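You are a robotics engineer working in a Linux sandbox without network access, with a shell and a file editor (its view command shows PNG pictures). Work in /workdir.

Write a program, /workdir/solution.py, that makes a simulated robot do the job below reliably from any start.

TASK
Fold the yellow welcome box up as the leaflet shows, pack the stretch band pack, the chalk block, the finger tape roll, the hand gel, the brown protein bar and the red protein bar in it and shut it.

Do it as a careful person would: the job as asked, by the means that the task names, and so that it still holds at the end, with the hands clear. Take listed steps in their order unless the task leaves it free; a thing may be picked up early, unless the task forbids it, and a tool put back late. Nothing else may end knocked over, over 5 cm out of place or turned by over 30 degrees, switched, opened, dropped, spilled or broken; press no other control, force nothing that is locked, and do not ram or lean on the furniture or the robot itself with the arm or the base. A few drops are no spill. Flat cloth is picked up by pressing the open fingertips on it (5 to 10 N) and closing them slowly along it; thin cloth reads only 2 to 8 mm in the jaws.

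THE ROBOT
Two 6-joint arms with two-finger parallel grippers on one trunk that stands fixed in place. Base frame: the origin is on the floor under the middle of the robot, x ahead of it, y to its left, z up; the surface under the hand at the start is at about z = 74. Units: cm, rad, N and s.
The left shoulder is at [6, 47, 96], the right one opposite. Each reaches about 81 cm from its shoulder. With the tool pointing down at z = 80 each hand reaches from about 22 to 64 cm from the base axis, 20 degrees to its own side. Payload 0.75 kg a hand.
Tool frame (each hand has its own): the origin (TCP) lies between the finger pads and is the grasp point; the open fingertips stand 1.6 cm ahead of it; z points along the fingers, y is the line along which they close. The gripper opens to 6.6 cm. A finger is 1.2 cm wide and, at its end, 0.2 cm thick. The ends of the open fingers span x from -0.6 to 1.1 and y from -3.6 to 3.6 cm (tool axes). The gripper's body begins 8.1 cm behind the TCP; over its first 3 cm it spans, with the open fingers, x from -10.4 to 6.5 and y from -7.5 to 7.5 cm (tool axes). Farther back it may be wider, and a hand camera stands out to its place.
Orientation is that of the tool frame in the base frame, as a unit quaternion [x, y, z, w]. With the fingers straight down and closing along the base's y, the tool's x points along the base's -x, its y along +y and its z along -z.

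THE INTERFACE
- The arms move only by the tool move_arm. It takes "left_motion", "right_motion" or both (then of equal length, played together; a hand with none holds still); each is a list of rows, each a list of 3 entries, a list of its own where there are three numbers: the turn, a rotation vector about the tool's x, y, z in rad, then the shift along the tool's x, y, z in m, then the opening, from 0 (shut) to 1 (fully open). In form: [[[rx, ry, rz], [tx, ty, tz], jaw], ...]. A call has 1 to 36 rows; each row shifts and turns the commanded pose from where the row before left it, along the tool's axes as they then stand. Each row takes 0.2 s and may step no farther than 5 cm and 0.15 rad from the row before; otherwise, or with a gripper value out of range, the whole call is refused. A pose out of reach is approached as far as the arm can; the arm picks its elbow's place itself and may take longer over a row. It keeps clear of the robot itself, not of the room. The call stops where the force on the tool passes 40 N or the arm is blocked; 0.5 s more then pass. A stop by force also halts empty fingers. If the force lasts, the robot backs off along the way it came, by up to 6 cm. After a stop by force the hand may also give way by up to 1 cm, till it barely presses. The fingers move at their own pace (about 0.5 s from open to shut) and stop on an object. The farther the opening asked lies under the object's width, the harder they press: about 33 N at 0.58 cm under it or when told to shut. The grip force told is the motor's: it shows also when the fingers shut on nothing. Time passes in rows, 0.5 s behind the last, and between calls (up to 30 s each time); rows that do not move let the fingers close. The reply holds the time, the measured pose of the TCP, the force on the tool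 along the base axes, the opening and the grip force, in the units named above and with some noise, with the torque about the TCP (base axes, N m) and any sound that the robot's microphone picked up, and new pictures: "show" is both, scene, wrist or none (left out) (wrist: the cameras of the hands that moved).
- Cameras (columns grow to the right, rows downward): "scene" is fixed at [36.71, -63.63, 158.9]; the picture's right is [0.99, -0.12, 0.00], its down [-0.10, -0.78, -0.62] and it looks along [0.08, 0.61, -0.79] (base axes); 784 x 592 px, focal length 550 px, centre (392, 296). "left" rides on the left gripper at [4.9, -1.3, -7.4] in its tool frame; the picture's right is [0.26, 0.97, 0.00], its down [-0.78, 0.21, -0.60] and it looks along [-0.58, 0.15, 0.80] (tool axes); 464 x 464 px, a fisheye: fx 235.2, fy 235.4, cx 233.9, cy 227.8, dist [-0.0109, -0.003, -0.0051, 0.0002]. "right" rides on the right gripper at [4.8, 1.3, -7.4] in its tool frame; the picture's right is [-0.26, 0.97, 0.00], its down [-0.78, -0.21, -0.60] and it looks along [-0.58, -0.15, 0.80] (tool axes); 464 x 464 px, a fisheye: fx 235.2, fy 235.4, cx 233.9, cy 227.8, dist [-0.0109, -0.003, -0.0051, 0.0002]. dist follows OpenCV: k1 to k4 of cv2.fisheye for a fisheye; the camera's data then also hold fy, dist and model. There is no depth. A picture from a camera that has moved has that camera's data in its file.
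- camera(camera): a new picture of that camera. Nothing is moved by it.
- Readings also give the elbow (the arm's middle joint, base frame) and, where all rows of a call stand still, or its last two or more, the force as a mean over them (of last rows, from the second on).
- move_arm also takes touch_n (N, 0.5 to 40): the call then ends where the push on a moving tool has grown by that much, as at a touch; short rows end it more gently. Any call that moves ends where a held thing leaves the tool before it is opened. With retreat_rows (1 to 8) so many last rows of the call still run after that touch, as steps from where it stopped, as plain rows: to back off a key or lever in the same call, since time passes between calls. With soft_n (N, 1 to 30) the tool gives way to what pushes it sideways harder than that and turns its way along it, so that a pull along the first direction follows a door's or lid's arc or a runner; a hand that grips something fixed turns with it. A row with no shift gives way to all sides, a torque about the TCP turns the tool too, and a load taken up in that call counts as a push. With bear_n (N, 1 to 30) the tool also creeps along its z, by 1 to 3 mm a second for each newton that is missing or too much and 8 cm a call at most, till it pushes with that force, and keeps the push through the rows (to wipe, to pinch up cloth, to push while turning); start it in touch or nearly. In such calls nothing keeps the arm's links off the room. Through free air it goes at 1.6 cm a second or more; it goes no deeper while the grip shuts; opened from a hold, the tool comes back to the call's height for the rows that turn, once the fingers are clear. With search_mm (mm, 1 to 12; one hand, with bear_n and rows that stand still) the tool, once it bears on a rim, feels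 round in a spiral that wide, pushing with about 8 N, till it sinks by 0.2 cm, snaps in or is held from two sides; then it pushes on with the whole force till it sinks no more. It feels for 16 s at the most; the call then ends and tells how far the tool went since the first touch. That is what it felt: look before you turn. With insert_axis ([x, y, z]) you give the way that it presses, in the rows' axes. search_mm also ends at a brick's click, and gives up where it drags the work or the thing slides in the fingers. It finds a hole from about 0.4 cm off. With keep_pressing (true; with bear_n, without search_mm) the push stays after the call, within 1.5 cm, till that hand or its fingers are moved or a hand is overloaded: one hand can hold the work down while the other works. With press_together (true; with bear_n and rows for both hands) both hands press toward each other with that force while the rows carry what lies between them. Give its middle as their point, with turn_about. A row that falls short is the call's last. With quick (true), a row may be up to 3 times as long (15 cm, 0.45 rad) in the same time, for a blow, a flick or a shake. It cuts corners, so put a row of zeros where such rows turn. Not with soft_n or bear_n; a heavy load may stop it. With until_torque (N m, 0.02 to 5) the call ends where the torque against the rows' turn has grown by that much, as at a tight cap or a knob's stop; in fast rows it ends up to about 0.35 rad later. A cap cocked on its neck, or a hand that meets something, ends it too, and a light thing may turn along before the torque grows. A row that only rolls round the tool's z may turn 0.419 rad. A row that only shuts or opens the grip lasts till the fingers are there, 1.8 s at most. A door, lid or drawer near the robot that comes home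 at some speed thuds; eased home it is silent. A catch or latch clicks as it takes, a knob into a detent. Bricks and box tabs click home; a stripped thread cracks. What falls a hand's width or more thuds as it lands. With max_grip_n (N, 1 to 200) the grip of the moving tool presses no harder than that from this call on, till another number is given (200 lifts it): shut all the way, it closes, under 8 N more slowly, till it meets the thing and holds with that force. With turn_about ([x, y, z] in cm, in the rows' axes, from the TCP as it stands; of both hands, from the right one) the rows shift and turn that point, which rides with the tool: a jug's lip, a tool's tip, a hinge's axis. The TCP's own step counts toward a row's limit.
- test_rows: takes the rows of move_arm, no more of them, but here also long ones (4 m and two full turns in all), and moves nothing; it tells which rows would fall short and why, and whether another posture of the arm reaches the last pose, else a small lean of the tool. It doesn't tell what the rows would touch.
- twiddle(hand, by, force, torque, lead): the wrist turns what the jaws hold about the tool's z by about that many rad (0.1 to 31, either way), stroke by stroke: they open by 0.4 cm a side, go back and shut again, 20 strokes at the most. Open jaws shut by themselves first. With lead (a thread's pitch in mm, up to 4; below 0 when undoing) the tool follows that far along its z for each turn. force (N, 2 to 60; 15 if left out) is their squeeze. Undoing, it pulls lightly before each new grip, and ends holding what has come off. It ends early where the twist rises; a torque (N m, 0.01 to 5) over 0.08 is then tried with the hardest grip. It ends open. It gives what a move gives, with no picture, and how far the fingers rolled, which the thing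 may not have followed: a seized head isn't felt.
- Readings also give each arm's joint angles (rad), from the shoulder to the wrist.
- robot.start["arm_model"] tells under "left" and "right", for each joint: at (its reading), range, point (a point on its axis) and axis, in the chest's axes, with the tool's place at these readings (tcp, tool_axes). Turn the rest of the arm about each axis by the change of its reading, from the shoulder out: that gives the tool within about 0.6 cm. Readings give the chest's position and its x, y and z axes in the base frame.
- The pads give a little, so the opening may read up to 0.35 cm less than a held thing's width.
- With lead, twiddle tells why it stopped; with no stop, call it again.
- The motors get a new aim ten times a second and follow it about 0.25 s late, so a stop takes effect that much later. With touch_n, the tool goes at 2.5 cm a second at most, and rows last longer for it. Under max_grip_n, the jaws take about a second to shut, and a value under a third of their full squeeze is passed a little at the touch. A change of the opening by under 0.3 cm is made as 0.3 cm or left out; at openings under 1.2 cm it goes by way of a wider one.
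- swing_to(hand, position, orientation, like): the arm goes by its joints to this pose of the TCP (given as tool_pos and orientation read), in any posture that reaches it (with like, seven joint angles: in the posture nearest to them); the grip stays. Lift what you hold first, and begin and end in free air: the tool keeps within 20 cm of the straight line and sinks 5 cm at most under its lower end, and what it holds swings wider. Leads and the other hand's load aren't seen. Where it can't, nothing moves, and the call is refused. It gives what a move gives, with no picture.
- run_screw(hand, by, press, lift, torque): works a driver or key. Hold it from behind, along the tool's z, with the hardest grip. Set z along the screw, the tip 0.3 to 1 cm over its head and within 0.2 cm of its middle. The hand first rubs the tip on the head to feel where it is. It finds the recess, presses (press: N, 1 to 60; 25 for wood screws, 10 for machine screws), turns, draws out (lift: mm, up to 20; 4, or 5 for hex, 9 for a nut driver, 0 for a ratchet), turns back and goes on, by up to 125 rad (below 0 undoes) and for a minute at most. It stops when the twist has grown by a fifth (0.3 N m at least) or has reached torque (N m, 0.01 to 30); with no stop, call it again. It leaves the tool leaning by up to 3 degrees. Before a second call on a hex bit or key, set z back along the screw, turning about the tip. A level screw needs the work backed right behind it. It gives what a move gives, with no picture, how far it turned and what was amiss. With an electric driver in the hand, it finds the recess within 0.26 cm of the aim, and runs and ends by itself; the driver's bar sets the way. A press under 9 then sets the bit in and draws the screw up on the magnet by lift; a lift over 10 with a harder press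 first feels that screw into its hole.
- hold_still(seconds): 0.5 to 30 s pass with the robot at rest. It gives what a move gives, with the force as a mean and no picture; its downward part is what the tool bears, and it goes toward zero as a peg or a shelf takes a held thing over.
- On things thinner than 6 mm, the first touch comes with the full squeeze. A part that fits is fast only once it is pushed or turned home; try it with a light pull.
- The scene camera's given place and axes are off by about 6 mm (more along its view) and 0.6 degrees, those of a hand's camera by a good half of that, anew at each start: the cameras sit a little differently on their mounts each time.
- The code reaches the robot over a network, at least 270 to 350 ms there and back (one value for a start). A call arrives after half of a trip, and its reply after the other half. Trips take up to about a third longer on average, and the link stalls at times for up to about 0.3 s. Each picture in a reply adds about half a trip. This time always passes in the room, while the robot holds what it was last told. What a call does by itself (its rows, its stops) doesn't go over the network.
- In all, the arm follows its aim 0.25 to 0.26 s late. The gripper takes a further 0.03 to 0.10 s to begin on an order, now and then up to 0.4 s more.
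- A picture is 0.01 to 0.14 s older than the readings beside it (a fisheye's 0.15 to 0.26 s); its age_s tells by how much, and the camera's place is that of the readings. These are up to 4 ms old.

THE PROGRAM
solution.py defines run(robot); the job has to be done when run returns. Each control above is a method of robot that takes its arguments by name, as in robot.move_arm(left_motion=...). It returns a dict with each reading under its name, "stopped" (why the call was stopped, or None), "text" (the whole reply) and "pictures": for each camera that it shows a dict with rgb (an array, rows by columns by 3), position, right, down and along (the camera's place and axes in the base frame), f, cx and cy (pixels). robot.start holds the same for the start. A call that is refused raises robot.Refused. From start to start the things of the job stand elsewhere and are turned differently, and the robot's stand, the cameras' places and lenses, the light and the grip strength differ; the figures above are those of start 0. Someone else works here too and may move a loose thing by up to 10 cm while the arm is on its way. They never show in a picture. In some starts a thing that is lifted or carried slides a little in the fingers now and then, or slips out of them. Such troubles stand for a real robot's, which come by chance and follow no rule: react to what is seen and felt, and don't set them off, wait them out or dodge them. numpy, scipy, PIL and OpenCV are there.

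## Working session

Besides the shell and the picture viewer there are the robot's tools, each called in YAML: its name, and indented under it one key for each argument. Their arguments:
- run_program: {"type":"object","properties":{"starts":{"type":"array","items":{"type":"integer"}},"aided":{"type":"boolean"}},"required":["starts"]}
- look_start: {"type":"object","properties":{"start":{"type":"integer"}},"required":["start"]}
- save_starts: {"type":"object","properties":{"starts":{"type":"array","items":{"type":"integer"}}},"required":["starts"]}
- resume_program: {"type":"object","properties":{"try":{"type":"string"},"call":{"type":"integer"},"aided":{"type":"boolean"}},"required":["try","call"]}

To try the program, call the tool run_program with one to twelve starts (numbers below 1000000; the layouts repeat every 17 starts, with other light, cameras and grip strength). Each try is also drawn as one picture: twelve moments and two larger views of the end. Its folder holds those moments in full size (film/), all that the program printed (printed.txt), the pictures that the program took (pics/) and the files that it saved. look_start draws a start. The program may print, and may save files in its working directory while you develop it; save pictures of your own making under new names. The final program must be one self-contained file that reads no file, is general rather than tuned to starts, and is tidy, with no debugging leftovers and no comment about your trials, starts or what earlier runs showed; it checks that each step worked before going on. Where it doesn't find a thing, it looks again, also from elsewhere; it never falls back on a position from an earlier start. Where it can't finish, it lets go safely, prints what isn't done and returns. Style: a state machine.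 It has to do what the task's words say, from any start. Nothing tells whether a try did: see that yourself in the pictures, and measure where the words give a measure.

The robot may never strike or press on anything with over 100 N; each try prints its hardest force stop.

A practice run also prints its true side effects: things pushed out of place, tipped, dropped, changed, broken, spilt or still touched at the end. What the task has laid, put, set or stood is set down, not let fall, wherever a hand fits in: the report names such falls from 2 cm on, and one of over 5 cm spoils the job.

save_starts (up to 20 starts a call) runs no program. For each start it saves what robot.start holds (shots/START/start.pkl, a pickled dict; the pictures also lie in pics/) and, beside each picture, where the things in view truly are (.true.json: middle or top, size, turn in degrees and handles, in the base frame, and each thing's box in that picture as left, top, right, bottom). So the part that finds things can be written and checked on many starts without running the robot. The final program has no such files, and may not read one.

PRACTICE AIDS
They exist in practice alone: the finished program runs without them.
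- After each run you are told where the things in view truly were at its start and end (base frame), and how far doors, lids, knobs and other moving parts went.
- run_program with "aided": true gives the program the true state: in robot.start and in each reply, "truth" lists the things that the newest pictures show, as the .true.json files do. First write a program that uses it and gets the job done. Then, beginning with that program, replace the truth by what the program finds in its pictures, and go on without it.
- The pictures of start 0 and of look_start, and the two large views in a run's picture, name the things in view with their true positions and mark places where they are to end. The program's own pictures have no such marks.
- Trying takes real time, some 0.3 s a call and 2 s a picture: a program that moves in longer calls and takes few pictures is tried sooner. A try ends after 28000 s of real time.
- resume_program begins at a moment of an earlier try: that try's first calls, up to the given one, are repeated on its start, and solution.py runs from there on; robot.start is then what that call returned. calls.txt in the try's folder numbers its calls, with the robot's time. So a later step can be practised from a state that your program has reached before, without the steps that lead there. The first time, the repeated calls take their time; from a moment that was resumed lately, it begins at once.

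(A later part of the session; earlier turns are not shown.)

resume_program:
  try: "034_start0"
  call: 185
  aided: true

```text
start 0: the program ran to its end; ended at 522 s after 8 calls; force stops 0; side effects: wb box front is still touched; wb box inner is still touched; picture: runs/036_start0/film.png
truly, at the start (base frame, cm): yellow welcome box middle [43.5, -4.7, 74.1], turned 175.0 degrees; stretch band pack middle [49.8, 33.3, 75.0], turned 0.0 degrees; yellow welcome box inside top [43.4, -4.9, 74.3], turned 175.0 degrees; chalk block middle [46.4, 23.7, 75.1], turned -64.0 degrees; finger tape roll middle [63.5, 34.5, 75.2], turned -74.0 degrees; hand gel middle [57.1, 26.1, 75.0], turned -20.0 degrees; brown protein bar middle [32.9, 22.7, 74.9], turned -3.0 degrees; red protein bar middle [36.6, 33.2, 74.9], turned -24.0 degrees; yellow welcome box right side middle [30.1, -3.5, 74.1], turned to 0.0 degrees (shut 90.0, open 0.0); yellow welcome box right front ear middle [31.2, 7.7, 74.1], turned to -0.0 degrees (shut 90.0, open 0.0); yellow welcome box right back ear middle [29.1, -14.7, 74.1], turned to 0.0 degrees (shut 90.0, open 0.0); yellow welcome box front wall middle [44.6, 6.6, 74.1], turned to -0.0 degrees (shut 90.0, open 0.0); yellow welcome box wall top middle [44.8, 9.7, 74.1], turned to -0.0 degrees (shut 90.0, open 0.0); small yellow plate middle [56.5, 40.5, 78.6], turned 0.0 degrees; medium green plate middle [56.5, 44.9, 79.6], turned 0.0 degrees; yellow welcome box inner wall middle [45.1, 12.7, 74.1], turned to -0.0 degrees (shut 90.0, open 0.0)
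truly, at the end (base frame, cm): yellow welcome box middle [38.1, -5.0, 79.8], turned -170.0 degrees; stretch band pack middle [49.8, 33.3, 75.0], turned 0.0 degrees; yellow welcome box inside top [38.1, -5.2, 79.9], turned -170.0 degrees; chalk block middle [46.4, 23.7, 75.1], turned -64.0 degrees; finger tape roll middle [63.5, 34.5, 75.2], turned -74.0 degrees; hand gel middle [57.1, 26.1, 75.0], turned -20.0 degrees; brown protein bar middle [32.9, 22.7, 74.9], turned -3.0 degrees; red protein bar middle [36.6, 33.2, 74.9], turned -24.0 degrees; yellow welcome box inner wall middle [37.0, 1.3, 84.3], turned to 88.3 degrees (shut 90.0, open 0.0); yellow welcome box front wall middle [36.7, 3.0, 84.1], turned to 87.9 degrees (shut 90.0, open 0.0); yellow welcome box wall top middle [36.9, 2.3, 86.9], turned to 68.0 degrees (shut 90.0, open 0.0); yellow welcome box right front ear middle [29.2, 1.3, 84.0], turned to 89.5 degrees (shut 90.0, open 0.0); yellow welcome box right back ear middle [31.9, -14.9, 81.0], turned to 88.3 degrees (shut 90.0, open 0.0); yellow welcome box back wall middle [40.0, -16.1, 77.7], turned to 0.8 degrees (shut 90.0, open 0.0); yellow welcome box left back ear middle [47.2, -12.4, 80.9], turned to 87.7 degrees (shut 90.0, open 0.0); yellow welcome box right side middle [27.6, -7.3, 82.5], turned to 89.5 degrees (shut 90.0, open 0.0)
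truly, parts that move: yellow welcome box right side turns from 90 (shut) to 0 (open) degrees: 0 at the start, 0 to 90.5 on the way, 89.5 at the end; yellow welcome box right front ear turns from 90 (shut) to 0 (open) degrees: -0 at the start, -0 to 93.7 on the way, 89.5 at the end; yellow welcome box right back ear turns from 90 (shut) to 0 (open) degrees: 0 at the start, 0 to 89.3 on the way, 88.3 at the end; yellow welcome box front wall turns from 90 (shut) to 0 (open) degrees: -0 at the start, -0 to 90.6 on the way, 87.9 at the end; yellow welcome box wall top turns from 90 (shut) to 0 (open) degrees: -0 at the start, -0 to 98.6 on the way, 68 at the end; yellow welcome box inner wall turns from 90 (shut) to 0 (open) degrees: -0 at the start, -0 to 108.5 on the way, 88.3 at the end; yellow welcome box back wall turns from 90 (shut) to 0 (open) degrees: 0.1 at the start, -0 to 0.8 on the way, 0.8 at the end; yellow welcome box left back ear turns from 90 (shut) to 0 (open) degrees: 88.6 at the start, 87.7 to 88.6 on the way, 87.7 at the end
#186 l squeezed d [-0.41  0.67 -1.1 ] F [  6. -10.  -4.] op 0.83 
[89.9, 71.7, 108.5] 22.6 [36.33, 2.65, 76.51]
#187 l wait d [-0.39  0.7  -1.06] F [ 6. -9. -4.] op 0.83 
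[89.9, 71.7, 108.5] 22.7 [36.35, 2.68, 76.55]
#188 l 20 d [-0.37  0.71 -1.02] F [ 5. -8. -4.] op 0.83 
[89.9, 71.7, 108.5] 22.4 [36.37, 2.69, 76.59]
#189 l 12 d [-0.35  0.72 -0.99] F [ 6. -9. -4.] op 0.83 
[89.9, 71.7, 108.5] 22.7 [36.39, 2.7, 76.62]
#190 l 7 d [-0.35  0.74 -0.97] F [ 5. -9. -4.] op 0.83 
[89.9, 71.7, 108.5] 21.8 [36.39, 2.72, 76.64]
#191 l open d [-0.23  0.62 -0.57] F [ 1. -2. -2.] op 2.92 
[88.1, 68.1, 89.7] 1.6 [36.51, 2.6, 77.04]
   V [37.55 -6.62] 9.5 q 0.00 {} sd [2. 2.] [8.6]   T  38.1 -5.0 10/10 back=1 fbe=88 ffe=90 front=88 inner=88 nbe=88 nfe=90 rim=68
MARK rolled #193
```

```bash
cd /workdir && ls && wc -l dev/*.py && cat mk.sh && cat dev/motion.py
```

```text
__pycache__
an1.py
an10.py
an11.py
an2.py
an3.py
an4.py
an5.py
an6.py
an7.py
an8.py
an9.py
crop.py
dev
dry.py
lg.py
mk.sh
mont.py
off.py
ov.py
pics
rect.py
runs
shots
solution.py
start0
t1.py
tl.py
v
vl.py
   73 dev/base0.py
  111 dev/box.py
   65 dev/dbg.py
   27 dev/e1.py
   11 dev/e2.py
   24 dev/e3.py
    7 dev/e4.py
   11 dev/e5.py
   17 dev/e6.py
   12 dev/e7.py
   16 dev/e8.py
   15 dev/e9.py
  302 dev/hands.py
  207 dev/hands_old1.py
  273 dev/hands_old2.py
   24 dev/kin0.py
  262 dev/motion.py
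   72 dev/p1.py
  140 dev/plan.py
   70 dev/prim0.py
  185 dev/sight.py
 1924 total
#!/bin/bash
cd /workdir/dev; cat "$@" > ../solution.py; python3 -m py_compile ../solution.py; date
from collections import namedtuple
from itertools import product

import numpy as np
import cv2
from scipy.optimize import least_squares
from scipy.spatial.transform import Rotation

UP = np.array([0.0, 0.0, 1.0])
TABLE = 74.0
FULL_OPENING = 6.6


def unit(v):
    v = np.asarray(v, float)
    return v / max(np.linalg.norm(v), 1e-12)


def level(v):
    return unit([v[0], v[1], 0.0])


def rot(v):
    return cv2.Rodrigues(np.asarray(v, float))[0]


def rotvec(R):
    return Rotation.from_matrix(R).as_rotvec()


def spin(axis, degrees):
    return rot(unit(axis) * np.radians(degrees))


def leaning(toward, degrees):
    """Direction that points down, leant by so many degrees toward a level direction."""
    a = np.radians(degrees)
    return level(toward) * np.sin(a) - UP * np.cos(a)


def tool_axes(z, x=None, y=None):
    """Tool orientation with the fingers along z and its x (or y) axis as near as may be to the one given."""
    z = unit(z)
    if x is None:
        x = np.cross(y, z)
    x = unit(x - z * np.dot(x, z))
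    return np.stack([x, np.cross(z, x), z], 1)


Pose = namedtuple('Pose', 'R p jaw load', defaults=(None, None, None, np.zeros(6)))


def lowest_corner(R, y=0.0):
    """The lowest point of a fingertip's end, in the tool's axes."""
    return np.array([0.42 - 0.52 * np.clip(R[2, 0] / 0.1, -1, 1), y, 1.6])


def touching(R, point, jaw=0.0, finger=0, force=(0, 0, 0)):
    """The pose in which a fingertip (-1, 1, or 0 for both) lies at a point and pushes with a force."""
    reach = R @ lowest_corner(R, finger * jaw / 2)
    return Pose(R, point - reach, jaw, np.r_[force, np.cross(reach, force)])


def raised(pose, height):
    return Pose(pose.R, pose.p + UP * height, pose.jaw)


class Kinematics:
    JOINTS = [0, 1, 3, 4, 5, 6]
    WEIGHT = np.array([1, 1, 1, 20, 20, 20.0])

    def __init__(self, model, chest):
        j = self.JOINTS
        self.q0 = np.array(model['at'])[j]
        self.limits = np.array(model['range'])[j]
        self.points = np.array(model['point'])[j] + chest
        self.axes = np.array([unit(a) for a in np.array(model['axis'])[j]])
        self.p0 = np.array(model['tcp']) + chest
        self.R0 = Rotation.from_matrix(np.array(model['tool_axes']).T).as_matrix()
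        self.shoulder = self.points[1]

    def chain(self, q):
        R, t, axes, points = np.eye(3), np.zeros(3), [], []
        for a, c, dq in zip(self.axes, self.points, q - self.q0):
            axes.append(R @ a)
            points.append(R @ c + t)
            r = rot(a * dq)
            t = R @ (c - r @ c) + t
            R = R @ r
        return R @ self.R0, R @ self.p0 + t, np.array(axes), np.array(points)

    def forward(self, q):
        return self.chain(q)[:2]

    def jacobian(self, q):
        _, p, axes, points = self.chain(q)
        return np.vstack([np.cross(axes, p - points).T, axes.T])

    def inverse(self, R, p, q):
        """Joint angles near q for a tool pose, and how far they miss it."""
        q = np.array(q, float)
        for _ in range(40):
            R1, p1, axes, points = self.chain(q)
            e = np.r_[p - p1, cv2.Rodrigues(R @ R1.T)[0].ravel()] * self.WEIGHT
            if np.linalg.norm(e) < 2e-3:
                break
            J = np.vstack([np.cross(axes, p1 - points).T, axes.T]) * self.WEIGHT[:, None]
            d = np.linalg.solve(J.T @ J + 0.1 * np.eye(6), J.T @ e)
            q = np.clip(q + d * min(1.0, 0.4 / np.abs(d).max()), self.limits[:, 0], self.limits[:, 1])
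        return q, float(np.linalg.norm(e))

    def solve(self, R, p):
        """Joint angles for a tool pose in the usual posture, elbow up and wrist bent down."""
        x, y, _ = p - R[:, 2] * 20 - self.shoulder
        return self.inverse(R, p, [np.arctan2(y, x) * self.axes[0, 2], 0.6, 1.0, 0.0, 1.3, 0.0])


class Arm:
    """One arm. Rows are planned in joint space, so that sag and friction lag can be made up for."""
    FRICTION = np.array([5.4, 12.5, 6.8, 2.5, 1.5, 4.0]) / 1000
    SAG = np.array([0.0, 22.0, 9.0, 0.0, 0.0, 0.0]) / 1000
    STIFFNESS = np.array([70, 285, 165, 40, 60, 15.0]) * 100

    def __init__(self, name, reading):
        self.name = name
        self.kin = Kinematics(reading['arm_model'][name], np.array(reading['chest position']))
        self.offset = np.zeros(6)
        self.camera_shift, self.camera_turn = np.zeros(3), np.eye(3)
        self.read(reading)
        self.jaw = self.opening
        self.load = np.zeros(6)
        self.sense = np.zeros(6)
        self.bias = np.zeros(6)
        self.q = self.q_now
        self.aim = self.command = (self.R, self.p)
        self.lost = True

    def read(self, reading):
        n = self.name
        self.told = Rotation.from_quat(reading[n + '_orientation']).as_matrix(), np.array(reading[n + '_tool_pos'], float)
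        self.opening = reading[n + '_opening']
        self.force = np.array(reading.get(n + '_mean force', reading[n + '_wrist_force']), float)
        joints = np.array(reading[n + '_joint angles'])[Kinematics.JOINTS]
        self.q_now = self.kin.inverse(*self.told, joints)[0] + self.offset
        self.R, self.p = self.kin.forward(self.q_now)

    def view(self, picture):
        """A picture of this arm's camera, put where the camera truly is."""
        view = View(picture)
        R, p = self.told
        view.eye = self.p + self.R @ ((view.eye - p) @ R + self.camera_shift)
        view.R = self.R @ self.camera_turn @ R.T @ view.R
        return view

    def lead(self, q, p):
        """What has to be added to joint angles q for the arm to come to rest at them, bearing its load."""
        weight = np.ones(6)
        weight[1] = np.linalg.norm((p - self.kin.shoulder)[:2]) / 55
        give = self.kin.jacobian(q).T @ self.load / self.STIFFNESS
        return weight * (self.FRICTION * self.sense - self.SAG) + give + self.bias - self.offset

    def rebase(self):
        """Take the pose that is read as the one aimed at, with the command left as it is."""
        q_command = self.kin.inverse(*self.command, self.q_now)[0]
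        self.bias += q_command - self.q_now - self.lead(self.q_now, self.p)
        self.q, self.aim = self.q_now, (self.R, self.p)

    def rows(self, way, step, turn):
        """Rows that lead through poses; what a pose leaves open stays as it is."""
        out = []
        for R1, p1, jaw1, load1 in way:
            (R0, p0), jaw0, load0 = self.aim, self.jaw, self.load
            R1 = R0 if R1 is None else R1
            p1 = p0 if p1 is None else np.asarray(p1, float)
            jaw1 = jaw0 if jaw1 is None else jaw1
            w = rotvec(R0.T @ R1)
            n = 1 + int(max(np.linalg.norm(p1 - p0) / step, np.linalg.norm(w) / turn, np.linalg.norm((load1 - load0)[:3]) / 6))
            for t in np.arange(1, n + 1) / n:
                R, p = R0 @ rot(w * t), p0 + (p1 - p0) * t
                q, miss = self.kin.inverse(R, p, self.q)
                self.short = max(self.short, miss)
                self.sense = np.clip(self.sense + (q - self.q) / 0.002, -1, 1)
                self.bias = self.bias * np.exp(-np.linalg.norm(p - self.aim[1]) / 10)
                self.q, self.aim = q, (R, p)
                self.jaw, self.load = jaw0 + (jaw1 - jaw0) * t, load0 + (load1 - load0) * t
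                out += self.rows_to(*self.kin.forward(q + self.lead(q, p)))
        return out

    def rows_to(self, R, p):
        Rc, pc = self.command
        w = rotvec(Rc.T @ R)
        n = int(max(np.linalg.norm(p - pc) / 4.9, np.linalg.norm(w) / 0.145)) + 1
        out = []
        for k in range(n):
            shift = (Rc @ rot(w * k / n)).T @ (p - pc) / n / 100
            out.append([(w / n).tolist(), shift.tolist(), float(np.clip(self.jaw / FULL_OPENING, 0, 1))])
        self.command = (R, p)
        return out


class Rig:
    """Both arms behind one robot interface."""

    def __init__(self, robot):
        self.robot = robot
        self.reply = robot.start
        self.left, self.right = Arm('left', robot.start), Arm('right', robot.start)
        self.arms = (self.left, self.right)

    def take(self, reply):
        self.reply = reply
        for arm in self.arms:
            arm.read(reply)
        return reply

    def swing(self, arm, R, p, q=None):
        """Go to a pose by the joints; after this the commanded pose is known exactly."""
        q = arm.kin.inverse(R, p, arm.q_now if q is None else q)[0] - arm.offset
        R, p = arm.kin.forward(q)
        self.take(self.robot.swing_to(hand=arm.name, position=[float(c) for c in p],
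                                      orientation=Rotation.from_matrix(R).as_quat().tolist(),
                                      like=np.insert(q, 2, 0.0).tolist()))
        arm.command, arm.lost = (R, p), False
        arm.sense = np.sign(q + arm.offset - arm.q)
        arm.rebase()

    def move(self, ways, step=3.5, turn=0.12, rest=0, show=None, **options):
        """Run {arm: waypoints} together. Returns False if the robot stopped the motion."""
        plans = {}
        for arm, way in ways.items():
            arm.short = 0.0
            plans[arm] = arm.rows(way, step, turn)
        length = max(len(rows) for rows in plans.values()) + rest
        for arm, rows in plans.items():
            rows += [[[0, 0, 0], [0, 0, 0], rows[-1][2]]] * (length - len(rows))
        for first in range(0, length, 36):
            call = {arm.name + '_motion': rows[first:first + 36] for arm, rows in plans.items()}
            if show and first + 36 >= length:
                call['show'] = show
            reply = self.take(self.robot.move_arm(**call, **options))
            if reply['stopped'] or 'out of reach' in reply['text']:
                for arm in plans:
                    arm.command, arm.lost, arm.load = arm.told, True, np.zeros(6)
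                    arm.rebase()
                return False
        return True

    def go(self, arm, *way, **options):
        return self.move({arm: way}, **options)

    def settle(self, arm, tolerance=0.12, tries=2):
        """Work off what is left of the position error, in free air."""
        R, p = arm.aim
        for _ in range(tries):
            if np.linalg.norm(arm.p - p) < tolerance:
                break
            arm.rebase()
            self.go(arm, Pose(R, p))

    def picture(self, arm):
        self.go(arm, Pose(load=arm.load), show='wrist')
        return self.reply['pictures'][arm.name]
```

```bash
cd /workdir && cat dev/box.py dev/plan.py
```

```text
CARD = 0.3
U, V = np.array([1.0, 0.0, 0.0]), np.array([0.0, 1.0, 0.0])


class Panel:
    """A convex piece of the blank, in the flat blank's axes; its hinge runs through pivot, and it lies toward out."""

    def __init__(self, parent, pivot, out, outline):
        self.parent = parent
        self.pivot = np.array([*pivot, CARD / 2])
        self.out = np.array([*out, 0.0])
        self.axis = np.cross(self.out, UP)
        outline = np.array(outline, float)
        self.outline = outline if cv2.contourArea(outline.astype(np.float32), True) > 0 else outline[::-1]
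        along = np.roll(self.outline, -1, 0) - self.outline
        self.normals = along[:, ::-1] * [1, -1] / np.linalg.norm(along, axis=1)[:, None]
        self.offsets = (self.normals * self.outline).sum(1)
        self.width = ((self.outline - pivot) @ np.array(out)).max()

    def covers(self, uv):
        return (uv @ self.normals.T <= self.offsets).all(-1)


def lay_out_blank():
    def strip(half, v0, v1, taper=0.0):
        return [(-half, v0), (half, v0), (half - taper, v1), (taper - half, v1)]

    panels = {'base': Panel(None, (0, 0), (0, 1), strip(10.65, -8.65, 8.65)),
              'front': Panel('base', (0, 8.65), (0, 1), strip(10.8, 8.65, 14.15)),
              'rim': Panel('front', (0, 14.15), (0, 1), strip(10.3, 14.15, 14.81)),
              'inner': Panel('rim', (0, 14.81), (0, 1), strip(10.3, 14.81, 20.15)),
              'back': Panel('base', (0, -8.65), (0, -1), strip(10.8, -8.65, -14.16)),
              'lid': Panel('back', (0, -14.16), (0, -1), strip(10.21, -14.16, -30.48)),
              'tuck': Panel('lid', (0, -30.48), (0, -1), strip(9.7, -30.48, -35.1, 1.0))}
    for side, s in (('near', -1), ('far', 1)):
        flip = np.array([s, 1])
        panels[side + ' side'] = Panel('base', (s * 10.65, 0), (s, 0),
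                                       np.array([(10.65, -8.31), (16.15, -8.31), (16.15, 8.31), (10.65, 8.31)]) * flip)
        panels[side + ' wing'] = Panel('lid', (s * 10.21, -22.3), (s, 0), np.array(
            [(10.21, -14.7), (12.05, -15.4), (13.1, -16.6), (14.05, -18.15), (14.88, -20.2), (14.88, -27.9), (10.21, -29.9)]) * flip)
        panels[side + ' tab'] = Panel('inner', (s * 6.0, 20.15), (0, 1),
                                      np.array([(4.2, 20.15), (7.7, 20.15), (7.5, 20.45), (4.4, 20.45)]) * flip)
        for end, t in (('front', 1), ('back', -1)):
            panels[f'{side} {end} ear'] = Panel(side + ' side', (s * 13.4, t * 8.31), (0, t), np.array(
                [(11.0, 8.31), (16.0, 8.31), (16.0, 12.1), (15.12, 14.3), (11.0, 14.3)]) * [s, t])
    return panels


PANELS = lay_out_blank()


def sample_edges(spacing=0.5):
    """Points along every panel's outline: {name: (points, outward normals, whether the edge is a crease)}."""
    samples = {}
    for name, panel in PANELS.items():
        points, normals = [], []
        for a, b, normal in zip(panel.outline, np.roll(panel.outline, -1, 0), panel.normals):
            n = int(np.linalg.norm(b - a) / spacing)
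            points += [a + (b - a) * (k + 0.5) / n for k in range(n)]
            normals += [normal] * n
        points, normals = np.array(points), np.array(normals)
        joined = [other for key, other in PANELS.items() if key == panel.parent or other.parent == name]
        crease = np.any([other.covers(points + normals * 0.02) for other in joined], 0)
        samples[name] = (np.c_[points, np.full(len(points), CARD / 2)], np.c_[normals, np.zeros(len(points))], crease)
    return samples


EDGES = sample_edges()


class Box:
    """The box's pose (origin under the middle of its floor, v toward its front) and its folds in degrees."""

    def __init__(self, R, p, folds=None):
        self.R, self.p = np.array(R, float), np.array(p, float)
        self.folds = {name: 0.0 for name in PANELS} if folds is None else dict(folds)

    def __call__(self, u, v=None, z=0.0):
        return self.p + self.R @ (u if v is None else np.array([u, v, z], float))

    def copy(self, **folds):
        return Box(self.R, self.p, {**self.folds, **folds})

    @property
    def yaw(self):
        return np.degrees(np.arctan2(self.R[1, 0], self.R[0, 0]))

    def frames(self):
        """For each panel the turn and shift that take it from the flat blank to where it is."""
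        frames = {}
        for name, panel in PANELS.items():
            R, t = frames.get(panel.parent, (self.R, self.p))
            r = spin(panel.axis, self.folds[name])
            frames[name] = (R @ r, R @ (panel.pivot - r @ panel.pivot) + t)
        return frames

    def top(self):
        return max((PANELS[name].outline @ R[2, :2]).max() + t[2] for name, (R, t) in self.frames().items())

    def depth(self, eye, rays, frames, skip=None):
        """How far along each ray the first panel lies."""
        nearest = np.full(len(rays), np.inf)
        for name, (R, t) in frames.items():
            if name != skip:
                start, way = (eye - t) @ R, rays @ R
                far = (CARD / 2 - start[2]) / np.where(np.abs(way[:, 2]) < 1e-6, 1e-6, way[:, 2])
                hit = (far > 0) & PANELS[name].covers(start[:2] + way[:, :2] * far[:, None])
                nearest = np.where(hit, np.minimum(nearest, far), nearest)
        return nearest


ARM_REACH = 60.2
WRIST = 20.0
STAND = (19.5, 79.0, 83.8)
FINGER_BALLS = np.array([[0.3, 0.4, 0.0, 0.7], [0.2, 0.9, -1.6, 1.2], [0, 1.4, -3.7, 1.8], [0, 1.6, -6.0, 2.2]])
BODY_BALLS = np.array([[0, y, -8.9, 2.7] for y in (-5.7, -2.9, 0, 2.9, 5.7)]
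                      + [[4.9, 0, -8.3, 2.5], [-5, 0, -12.3, 2.3], [-8.2, 0, -11, 3.1],
                         [0, 0, -13, 3.8], [0, 0, -17, 3.4], [0, 0, -WRIST, 3.7]])
TIP_BALLS = 4


def balls(arm, poses):
    """Balls (x, y, z, radius) that wrap the hand and forearm in each pose; those at the fingertips come first."""
    out = []
    for R, p, jaw, _ in poses:
        finger = FINGER_BALLS + [0, jaw / 2, 0, 0]
        hand = np.vstack([np.stack([finger, finger * [1, -1, 1, 1]], 1).reshape(-1, 4), BODY_BALLS])
        hand[:, :3] = hand[:, :3] @ R.T + p
        span = hand[-1, :3] - arm.kin.shoulder
        rise = np.sqrt(max(ARM_REACH ** 2 - span @ span, 0)) / 2
        toward_elbow = unit(UP * rise - span / 2)
        out.append(np.vstack([hand] + [np.r_[hand[-1, :3] + toward_elbow * d, 3.2] for d in (6, 12, 18)]))
    return np.array(out)


def gap_between(a, b):
    a, b = a.reshape(-1, 4), b.reshape(-1, 4)
    return (np.linalg.norm(a[:, None, :3] - b[:, :3], axis=-1) - a[:, None, 3] - b[:, 3]).min()


def gap_to_box(body, box, skip=()):
    body, gap = body.reshape(-1, 4), np.inf
    for name, (R, t) in box.frames().items():
        panel = PANELS[name]
        if name not in skip and (panel.outline @ R[2, :2] + t[2]).max() > TABLE + 0.8:
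            own = (body[:, :3] - t) @ R
            beside = (own[:, :2] @ panel.normals.T - panel.offsets).max(1).clip(0)
            gap = min(gap, (np.hypot(beside, own[:, 2] - CARD / 2) - body[:, 3]).min() - CARD / 2)
    return gap


def margins(arm, poses, box, skip=(), others=None):
    """What is to spare, in cm, in reach and toward the table, the robot's stand, the box and the other arm."""
    body = balls(arm, poses)
    upper = body[:, TIP_BALLS:].reshape(-1, 4)
    wrists = np.array([p - R[:, 2] * WRIST for R, p, _, _ in poses])
    off_stand = np.hypot((upper[:, 0] - STAND[0]).clip(0), (upper[:, 2] - STAND[2]).clip(0))
    return np.array([(ARM_REACH - np.linalg.norm(wrists - arm.kin.shoulder, axis=1).max() - 1.0) * 0.7,
                     (upper[:, 2] - upper[:, 3]).min() - TABLE,
                     (off_stand - upper[:, 3]).min(),
                     FAR_LIMIT - (upper[:, 0] + upper[:, 3] - 0.3 * (upper[:, 2] - TABLE)).max(),
                     gap_to_box(body, box, skip),
                     np.inf if others is None else gap_between(body, others) - 1.5])


FAR_LIMIT = 66.0


def followable(arm, poses):
    q = arm.kin.solve(*poses[0][:2])[0]
    for R, p, _, _ in poses:
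        q, miss = arm.kin.inverse(R, p, q)
        if miss > 0.02 or q[1] > 1.14 or q[4] < 0.22 or abs(q[5]) > 2.98:
            return False
    return True


def choose(arm, options, poses_of, box, skip=(), others=None, dislike=lambda *option: 0.0, enough=1.5):
    """The least disliked option whose poses leave enough to spare, and how much that is; None if there is none."""
    best, best_spare, best_rating = None, -np.inf, -np.inf
    for option in sorted(options, key=lambda option: dislike(*option)):
        if enough - dislike(*option) <= best_rating:
            break
        poses = poses_of(*option)
        spare = margins(arm, poses, box, skip, others).min()
        rating = min(spare, enough) - dislike(*option)
        if spare > -0.5 and rating > best_rating and followable(arm, poses):
            best, best_spare, best_rating = option, spare, rating
    return best, best_spare


class Hinge:
    """A panel's hinge as it lies in the room: out points along the unfolded panel, up the way it folds."""

    def __init__(self, box, name):
        panel = PANELS[name]
        R, t = box.frames()[panel.parent]
        self.middle, self.axis, self.out, self.up = R @ panel.pivot + t, R @ panel.axis, R @ panel.out, R @ UP
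        self.width = panel.width
        self.length = np.ptp(panel.outline @ panel.axis[:2])

    def radial(self, degrees):
        return spin(self.axis, degrees) @ self.out

    def point(self, along, radius, degrees, behind=0.0):
        """A point beside the panel's back when it is folded by so many degrees."""
        return self.middle + self.axis * along + self.radial(degrees) * radius - self.radial(degrees + 90) * behind

    def tool(self, arm, tilt, lean):
        """Jaws across a level hinge, leant along it away from the shoulder and tilted about it; and the outer finger."""
        away = self.axis * np.sign(self.axis @ (self.middle - arm.kin.shoulder))
        R = spin(self.axis, tilt) @ tool_axes(leaning(away, lean), x=-away)
        return R, np.sign(R[:, 1] @ self.out)

    def torque(self, degrees, rest):
        """About what the crease resists with, in N cm."""
        return CREASE_TORQUE * self.length * np.clip((degrees - rest) / (18 + 0.6 * max(rest, 0)), 0, 1)


CREASE_TORQUE = 1.1


def rest_after(peak):
    return 0.63 * (peak - 10)


def peak_for(rest):
    return rest / 0.63 + 10


DWELL = 10.0


FINGER_TIP = np.array([[-0.1, 0.0, 1.6], [0.95, 0.0, 1.6], [0.95, 0.2, 1.6], [-0.1, 0.2, 1.6]])
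FINGER_TAPER = np.array([[-0.3, 0.0, -1], [0.14, 0.0, -1], [0.14, 0.5, -1], [-0.3, 0.5, -1]])


def tip_against(R, finger, point, push, edgeward, depth):
    """Where a fingertip's middle lies when the finger, so deep inside a panel's free edge, pushes on it at a point."""
    mirror = np.array([1, finger, 1])
    corners = ((FINGER_TIP - FINGER_TIP.mean(0)) * mirror) @ R.T
    taper = (FINGER_TAPER * mirror) @ R.T
    hull = np.vstack([corners, corners + taper * (depth / (taper @ edgeward).clip(0.6))[:, None]])
    return point - push * (hull @ push).max()


def with_tip_at(R, jaw, finger, tip, force=(0, 0, 0)):
    reach = R @ ((FINGER_TIP.mean(0) + [0, jaw / 2, 0]) * [1, finger, 1])
    return Pose(R, tip - reach, float(jaw), np.r_[force, np.cross(reach, force)])
```

```bash
cd /workdir && cat dev/hands.py
```

```text
PRESS = 22.0


class Setback(Exception):
    """A step did not go as planned and may be tried again."""


class Hands:
    """What the two hands can do to the card."""

    def __init__(self, robot):
        self.rig = Rig(robot)
        self.left, self.right = self.rig.arms
        self.box = None
        self.holder = None

    def other(self, arm):
        return self.right if arm is self.left else self.left

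    def move(self, ways, **options):
        if not self.rig.move(ways, **options):
            raise Setback('an arm was stopped')

    def go(self, arm, *way, **options):
        self.move({arm: way}, **options)

    def tip_height(self, pose):
        return min((pose.p + pose.R @ lowest_corner(pose.R, y))[2] for y in (-3.3, 3.3))

    def above(self, pose):
        """The pose drawn back along the fingers till they clear the box."""
        rise = max(0.0, max(TABLE + 8.5, self.box.top() + 2.5) - self.tip_height(pose))
        return Pose(pose.R, pose.p + pose.R[:, 2] * rise / min(pose.R[2, 2], -0.7), pose.jaw)

    def lift(self, arm):
        if arm is self.holder:
            self.holder = None
        self.rig.go(arm, Pose(), self.above(Pose(*arm.aim, arm.jaw)))
        if arm.lost:
            self.rig.swing(arm, arm.R, arm.p + UP * 1.5)

    def travel(self, arm, pose):
        """Go to a pose over the top of everything; the other hand makes room if it is in the way."""
        if arm.lost or arm is self.holder:
            self.lift(arm)
        start, goal = self.above(Pose(*arm.aim, arm.jaw)), self.above(pose)
        q0, q1 = arm.kin.inverse(start.R, start.p, arm.q)[0], arm.kin.solve(goal.R, goal.p)[0]
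        stages = np.linspace(0, 1, 3 + int(np.abs(q1 - q0).max() / 0.27))[1:-1]
        way = [start] + [self.above(Pose(*arm.kin.forward(q0 + (q1 - q0) * t), pose.jaw)) for t in stages] + [goal, pose]
        other = self.other(arm)
        if gap_between(balls(arm, way[1:]), balls(other, [Pose(*other.aim, other.jaw)])) < 0.7:
            note('conflict', arm.name)
            self.park(other)
        self.go(arm, *way, turn=0.14)

    def park(self, arm):
        p = np.array([33, np.sign(arm.kin.shoulder[1]) * 32, TABLE + 20])
        if np.linalg.norm(arm.aim[1] - p) > 1:
            self.travel(arm, Pose(tool_axes(-UP, x=-level(p - arm.kin.shoulder)), p, FULL_OPENING))

    def calibrate(self):
        sightings = []
        for arm in self.rig.arms:
            self.park(self.other(arm))
            side, shots = np.sign(arm.kin.shoulder[1]), []
            for (u, v, z), lean, bank, roll in (((0, 5, 15), 10, 0, 0), ((-8, 2, 11), 0, 15, 60),
                                                ((6, 8, 12), 30, -15, -50), ((8, -6, 11), 35, 10, 30)):
                p = self.box(u, v * side - 6, z)
                away = level(p - arm.kin.shoulder)
                R = spin(away, bank * side) @ tool_axes(leaning(away, lean), x=-away) @ spin(UP, roll * side)
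                self.travel(arm, Pose(R, p, FULL_OPENING))
                picture = self.rig.picture(arm)
                shots.append((View(picture), arm.told[0], arm.q_now, find_mount(picture, arm)))
            arm.camera_shift = np.median([mount for *_, mount in shots if mount is not None], 0)
            for view, R, q, _ in shots:
                view.eye = view.eye + R @ arm.camera_shift
                seen, agreement, covariance = fit_outline(view, self.box, spread=LOOSE)
                if agreement > 0.7:
                    sightings.append((arm, q, seen, covariance))
        self.box = calibrate(self.rig.arms, sightings, self.box)
        self.rig.take(self.rig.reply)
        for arm in self.rig.arms:
            arm.rebase()

    def look(self, arm, free=()):
        view = arm.view(self.rig.picture(arm))
        seen, agreement, covariance = fit_outline(view, self.box, free)
        self.box = flat_box(*seen.p[:2], seen.yaw, seen.folds)
        return agreement, covariance

    def survey(self, arm, u, v, free=()):
        """Look down at a place of the box."""
        def poses(lean):
            away = level(self.box(u, v) - arm.kin.shoulder)
            return [Pose(tool_axes(leaning(away, lean), x=-away), self.box(u, v, 13) + away * 4, FULL_OPENING)]
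        option, _ = choose(arm, product(range(10, 50, 5)), poses, self.box, dislike=lambda lean: lean / 100)
        self.travel(arm, poses(*(option or (45,)))[0])
        return self.look(arm, free)

    def pressing(self, arm, point, lean, roll, bank=0.0, force=0.0):
        away = level(point - arm.kin.shoulder)
        return touching(spin(away, bank) @ tool_axes(leaning(away, lean), x=-away) @ spin(UP, roll), point, force=-UP * force)

    def drag(self, goal, spots):
        """Slide the card to a goal with a fingertip of each hand on it, at spots {arm: (u, v)}."""
        start = self.box
        turn = (goal.yaw - start.yaw + 180) % 360 - 180
        stages = [flat_box(*(start.p + (goal.p - start.p) * t)[:2], start.yaw + turn * t, start.folds)
                  for t in np.linspace(0, 1, 9)]
        ways = {}
        for arm, spot in spots.items():
            def poses(lean, roll, stages=stages[::8]):
                return [self.pressing(arm, stage(*spot, CARD), lean, roll) for stage in stages]
            option, _ = choose(arm, product(range(10, 50, 5), (-30, 0, 30)), lambda *o: poses(*o)[:1], start,
                               dislike=lambda lean, roll: lean / 200 - min(0, margins(arm, poses(lean, roll)[1:], goal).min() - 1))
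            if option is None:
                raise Setback('the card is out of reach')
            first = poses(*option)[0]
            pull = unit(goal(*spot) - start(*spot)) * 2.2
            ways[arm] = [first] + [touching(first.R, stage(*spot, CARD - 0.1), force=pull * (k > 0) - UP * 5)
                                   for k, stage in enumerate(stages)]
            self.travel(arm, raised(first, 1.0))
        done = self.rig.move({arm: way[:2] for arm, way in ways.items()}, step=0.6)
        done = done and self.rig.move({arm: way[2:] for arm, way in ways.items()}, step=2.0)
        self.rig.move({arm: [raised(Pose(arm.aim[0], arm.p, 0.0), 1.0), self.above(Pose(arm.aim[0], arm.p, 0.0))] for arm in ways})
        self.box = goal.copy(**start.folds) if done else start

    def hold(self, arm, panel, work, unease):
        """Press a flat panel down, clear of the poses in which the other arm will work, where unease(point) is least."""
        others = balls(self.other(arm), work + [self.above(pose) for pose in work])
        corners = PANELS[panel].outline
        spots = product(*[np.linspace(low + 0.15 * (high - low) + 0.5, high - 0.15 * (high - low) - 0.5, 7)
                          for low, high in zip(corners.min(0), corners.max(0))])
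        points = sorted((self.box(*spot, CARD) for spot in spots), key=unease)[:21]
        if self.holder is arm and gap_between(balls(arm, [Pose(*arm.aim, arm.jaw)]), others) > 1.5 \
                and unease(arm.p + arm.R[:, 2] * 1.6) < unease(points[0]) + 0.3:
            return

        def poses(*option):
            return [self.pressing(arm, *option), self.above(self.pressing(arm, *option))]
        option, spare = choose(arm, product(points, range(10, 45, 7), range(-90, 91, 30), (-18, 0, 18)), poses, self.box, (), others,
                               lambda point, lean, roll, bank: unease(point) + lean / 200 + abs(roll) / 500 + abs(bank) / 100)
        note('hold', arm.name, option and ((option[0] - self.box.p) @ self.box.R, option[1:]), spare)
        if option is None:
            raise Setback('there is no room to hold the card')
        self.travel(arm, raised(poses(*option)[0], 0.8))
        self.go(arm, poses(*option)[0], self.pressing(arm, option[0] - UP * 0.1, *option[1:], force=22.0), step=0.5)
        self.holder = arm

    def prepare(self, arm, name, options, poses, dislike, skip):
        """Choose how to work on a panel and bring the hand above the start; gives the option and its poses."""
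        option, spare = choose(arm, options, lambda *o: poses(*o, count=5), self.box, skip, dislike=dislike)
        note(name, arm.name, option, spare)
        if option is None:
            raise Setback(f'the {name} is out of reach')
        way = poses(*option, count=6)
        self.travel(arm, self.above(way[0]))
        return option, way

    def trace(self, arm, way, msg, n=4, **options):
        for k in range(0, len(way), n):
            self.go(arm, *way[k:k + n], show='both' if VERBOSE else None, **options)
            if VERBOSE:
                say(arm, msg); angles(self.rig)

    def start_flap(self, arm, name, along, tilt, lean, width, jaw):
        """Raise a flat flap by friction, with a fingertip pushed hard against its edge, till the crease takes a set."""
        hinge = Hinge(self.box, name)
        R, outer = hinge.tool(arm, -tilt, lean)
        thrust = 10.0

        def pose(angle, push, outside=0.0, down=0.0):
            force = hinge.radial(angle + 90) * hinge.torque(angle, 0) / width * (push > 0) - hinge.radial(angle) * push - UP * down
            return touching(R, hinge.point(along, width + outside, angle, CARD / 2), jaw, outer, force)
        self.go(arm, raised(pose(0, 0, 1.2), 0.7))
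        self.go(arm, pose(0, 0, 1.2, 3), pose(0, thrust * 0.6, -0.15, 3), step=0.7, rest=1)
        miss = arm.p - pose(0, 0).p
        felt = miss - hinge.axis * (miss @ hinge.axis)
        note('felt', felt @ hinge.out, felt[2])
        hinge.middle = hinge.middle + felt
        holding = Pose(load=self.holder.load)
        bracing = Pose(load=holding.load + np.r_[hinge.out * thrust * 0.55, 0, 0, 0])
        self.go(arm, pose(0, 0, 0.5, 3), pose(0, 0, 0.5, PRESS), pose(0, thrust + 1, 0, PRESS), step=0.7, rest=1)
        say(arm, 'dug')
        self.move({arm: [pose(0, thrust, 0, 1)] + [pose(angle, thrust) for angle in (4, 9, 15, 22, 29, 36)], self.holder: [bracing]},
                  step=0.7, show='wrist')
        say(arm, 'started'); angles(self.rig)
        self.move({arm: [pose(22, thrust / 2), pose(12, 0, 1.2)], self.holder: [holding]}, step=0.8)
        self.box.folds[name] = np.degrees(0.9 / width)
        return felt

    def sweep_poses(self, arm, name, peak, along, tilt, lean, width, jaw, count):
        """Poses in which the outer finger's pad gets under a flap's raised edge and takes it over to a peak angle."""
        hinge, rest = Hinge(self.box, name), self.box.folds[name]
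        R, outer = hinge.tool(arm, -tilt, lean)
        flush = 88 - tilt
        first = min(width * np.sin(np.radians(min(rest, 90))), 1.7)
        poses = []
        for angle in np.linspace(rest, peak, count):
            depth = max(first, np.interp(angle, (30, flush), (0.0, 1.7)))
            tip = hinge.point(along, width, angle, CARD / 2) - hinge.radial(max(angle, flush)) * depth
            push = hinge.radial(angle + 90) * hinge.torque(angle, rest) / (width - depth * (angle > flush))
            thrust = -hinge.radial(angle) * np.interp(angle, (30, 60), (4, 0)) - UP * 3 * (tip[2] < TABLE + 0.3)
            poses.append(touching(R, tip, jaw, outer, push + thrust))
        return [Pose(R, poses[0].p + hinge.out * 1.2, jaw, poses[0].load * [0, 0, 1, 0, 0, 0])] + poses

    def fold_flap(self, arm, name, alongs, panel, peak, width=None, press=0.0, dwell=0.0, jaw=FULL_OPENING, slant=10):
        """Fold a flap about its level hinge to a peak angle, from which it springs back part of the way."""
        width = width or PANELS[name].width

        def poses(along, tilt, lean, count):
            return self.sweep_poses(arm, name, peak, along, tilt, lean, width, jaw, count)
        option, way = self.prepare(arm, name, product(alongs, (10, 15, 20), range(0, 46, 5)), poses,
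                                   lambda along, tilt, lean: 0.1 * alongs.index(along) + abs(tilt - slant) / 20 + lean / 100,
                                   carried_by(name))
        hinge = Hinge(self.box, name)
        self.hold(self.other(arm), panel, way, lambda point: abs((point - hinge.middle) @ hinge.axis - option[0]) / 5)
        self.look(arm)
        felt = self.start_flap(arm, name, *option, width, jaw) if self.box.folds[name] < 3 else np.zeros(3)
        way = [pose._replace(p=pose.p + felt) for pose in poses(*option, count=15)]
        self.go(arm, way[0], step=1.5)
        self.trace(arm, way[1:], 'sweep', n=5, step=0.8)
        if press:
            self.go(arm, Pose(load=arm.load * (1 + press / np.linalg.norm(arm.load[:3]))), show='wrist'); angles(self.rig, 'pressed')
        if dwell:
            self.rig.take(self.rig.robot.hold_still(seconds=dwell))
        self.box.folds[name] = max(self.box.folds[name], rest_after(peak))
        back = poses(*option, count=5)[:0:-1]
        self.go(arm, *[raised(pose, 0.3) for pose in back], step=1.5)
        self.lift(arm)

    def ear_poses(self, arm, name, angles, lean, flip):
        """Poses in which the jaws hold an ear by its top edge as it goes round its upright hinge."""
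        side = PANELS[name].parent
        hinge = Hinge(self.box.copy(**{side: 88}), name)
        z = leaning(hinge.middle - arm.kin.shoulder, lean)
        return [with_tip_at(tool_axes(z, y=hinge.radial(angle + 90) * flip), 0.0, 0, hinge.point(0, 3.6, angle) + UP * 1.1)
                for angle in angles]

    def turn_ear(self, arm, name, peak):
        rest = self.box.folds[name]

        def poses(lean, flip, count):
            way = self.ear_poses(arm, name, np.linspace(rest, peak, count), lean, flip)
            return [way[0]._replace(jaw=4.5)] + way
        option, way = self.prepare(arm, name, product(range(0, 16, 5), (-1, 1)), poses, lambda lean, flip: lean / 12,
                                   carried_by(PANELS[name].parent))
        self.hold(self.other(arm), 'base', way, lambda point: np.linalg.norm((point - self.box.p)[:2]) / 20)
        self.look(arm)
        way = poses(*option, count=13)
        self.go(arm, way[0], step=2)
        self.go(arm, way[1], rest=3, max_grip_n=20)
        say(arm, 'gripped')
        self.trace(arm, way[2:], 'ear', n=6, step=1.0)
        self.rig.take(self.rig.robot.hold_still(seconds=DWELL))
        self.box.folds[name] = rest_after(peak)
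        back = self.ear_poses(arm, name, np.linspace(peak, rest_after(peak), 6), *option)
        self.go(arm, *back, back[-1]._replace(jaw=3.0), rest=2, step=1.5, max_grip_n=200)
        self.lift(arm)

    def roll_poses(self, arm, along, lean, count):
        """Poses in which the inner finger stands the front wall up and rolls the inner wall over, the outer one behind the wall."""
        front = Hinge(self.box, 'front')
        rest = self.box.folds['front']
        poses = []
        for total in np.linspace(rest - 8, 243, count):
            box = self.box.copy(front=min(total, 91), rim=np.clip(total - 91, 0, 90), inner=max(total - 181, 0))
            hinge, angle = Hinge(box, 'inner'), box.folds['inner']
            R, outer = front.tool(arm, -np.interp(total, (45, 110), (30, 0)), lean)
            point, push = hinge.point(along, 3.7, angle, CARD / 2), hinge.radial(angle + 90)
            tip = tip_against(R, -outer, point, push, hinge.radial(angle), 1.6 * (total < 130))
            span = (front.middle - tip) @ front.out + np.interp(total, (170, 215), (1.3, 0.25))
            force = -front.out * np.interp(total, (rest, 91, 110, 150, 190), (0, 3, 4, 2, 0)) \
                - UP * np.interp(total, (91, 120, 180, 205), (0, 6, 8, 10))
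            poses.append(with_tip_at(R, np.clip(span, 0, FULL_OPENING), -outer, tip, force))
        return poses

    def roll_front(self, arm):
        def poses(along, lean, count):
            return self.roll_poses(arm, along, lean, count)
        option, way = self.prepare(arm, 'roll', product((0, -2, 2), range(0, 31, 5)), poses,
                                   lambda along, lean: abs(along) / 10 + lean / 100, carried_by('front'))
        self.hold(self.other(arm), 'base', poses(*option, count=13)[:10], lambda point: abs((point - self.box.p) @ self.box.R[:, 0]) / 8)
        self.look(arm)
        way = poses(*option, count=25)
        self.go(arm, way[0])
        self.go(arm, *way[1:19], step=0.9, show='both'); angles(self.rig)
        self.lift(self.other(arm))
        self.trace(arm, way[19:], 'roll', n=3, step=0.9)
        self.go(arm, Pose(p=way[-1].p - UP * 1.1, load=way[-1].load * 1.0), rest=2, show='both')
        say(arm, 'down'); angles(self.rig)
        mark(self, 'straddle')
        middle = Hinge(self.box, 'front')
        shut = Pose(p=arm.aim[1] + middle.out * ((middle.middle - arm.aim[1]) @ middle.out - 0.33), jaw=0.0, load=arm.load * 0.7)
        self.go(arm, shut, rest=4, show='both', step=0.3)
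        say(arm, 'squeezed'); angles(self.rig)
        self.go(arm, Pose(jaw=3.0), rest=2, show='both')
        say(arm, 'opened'); angles(self.rig)
        self.box.folds.update({name: 90.0 for name in ('front', 'rim', 'inner', 'near side', 'far side', 'near front ear', 'far front ear')})
        self.lift(arm)
```

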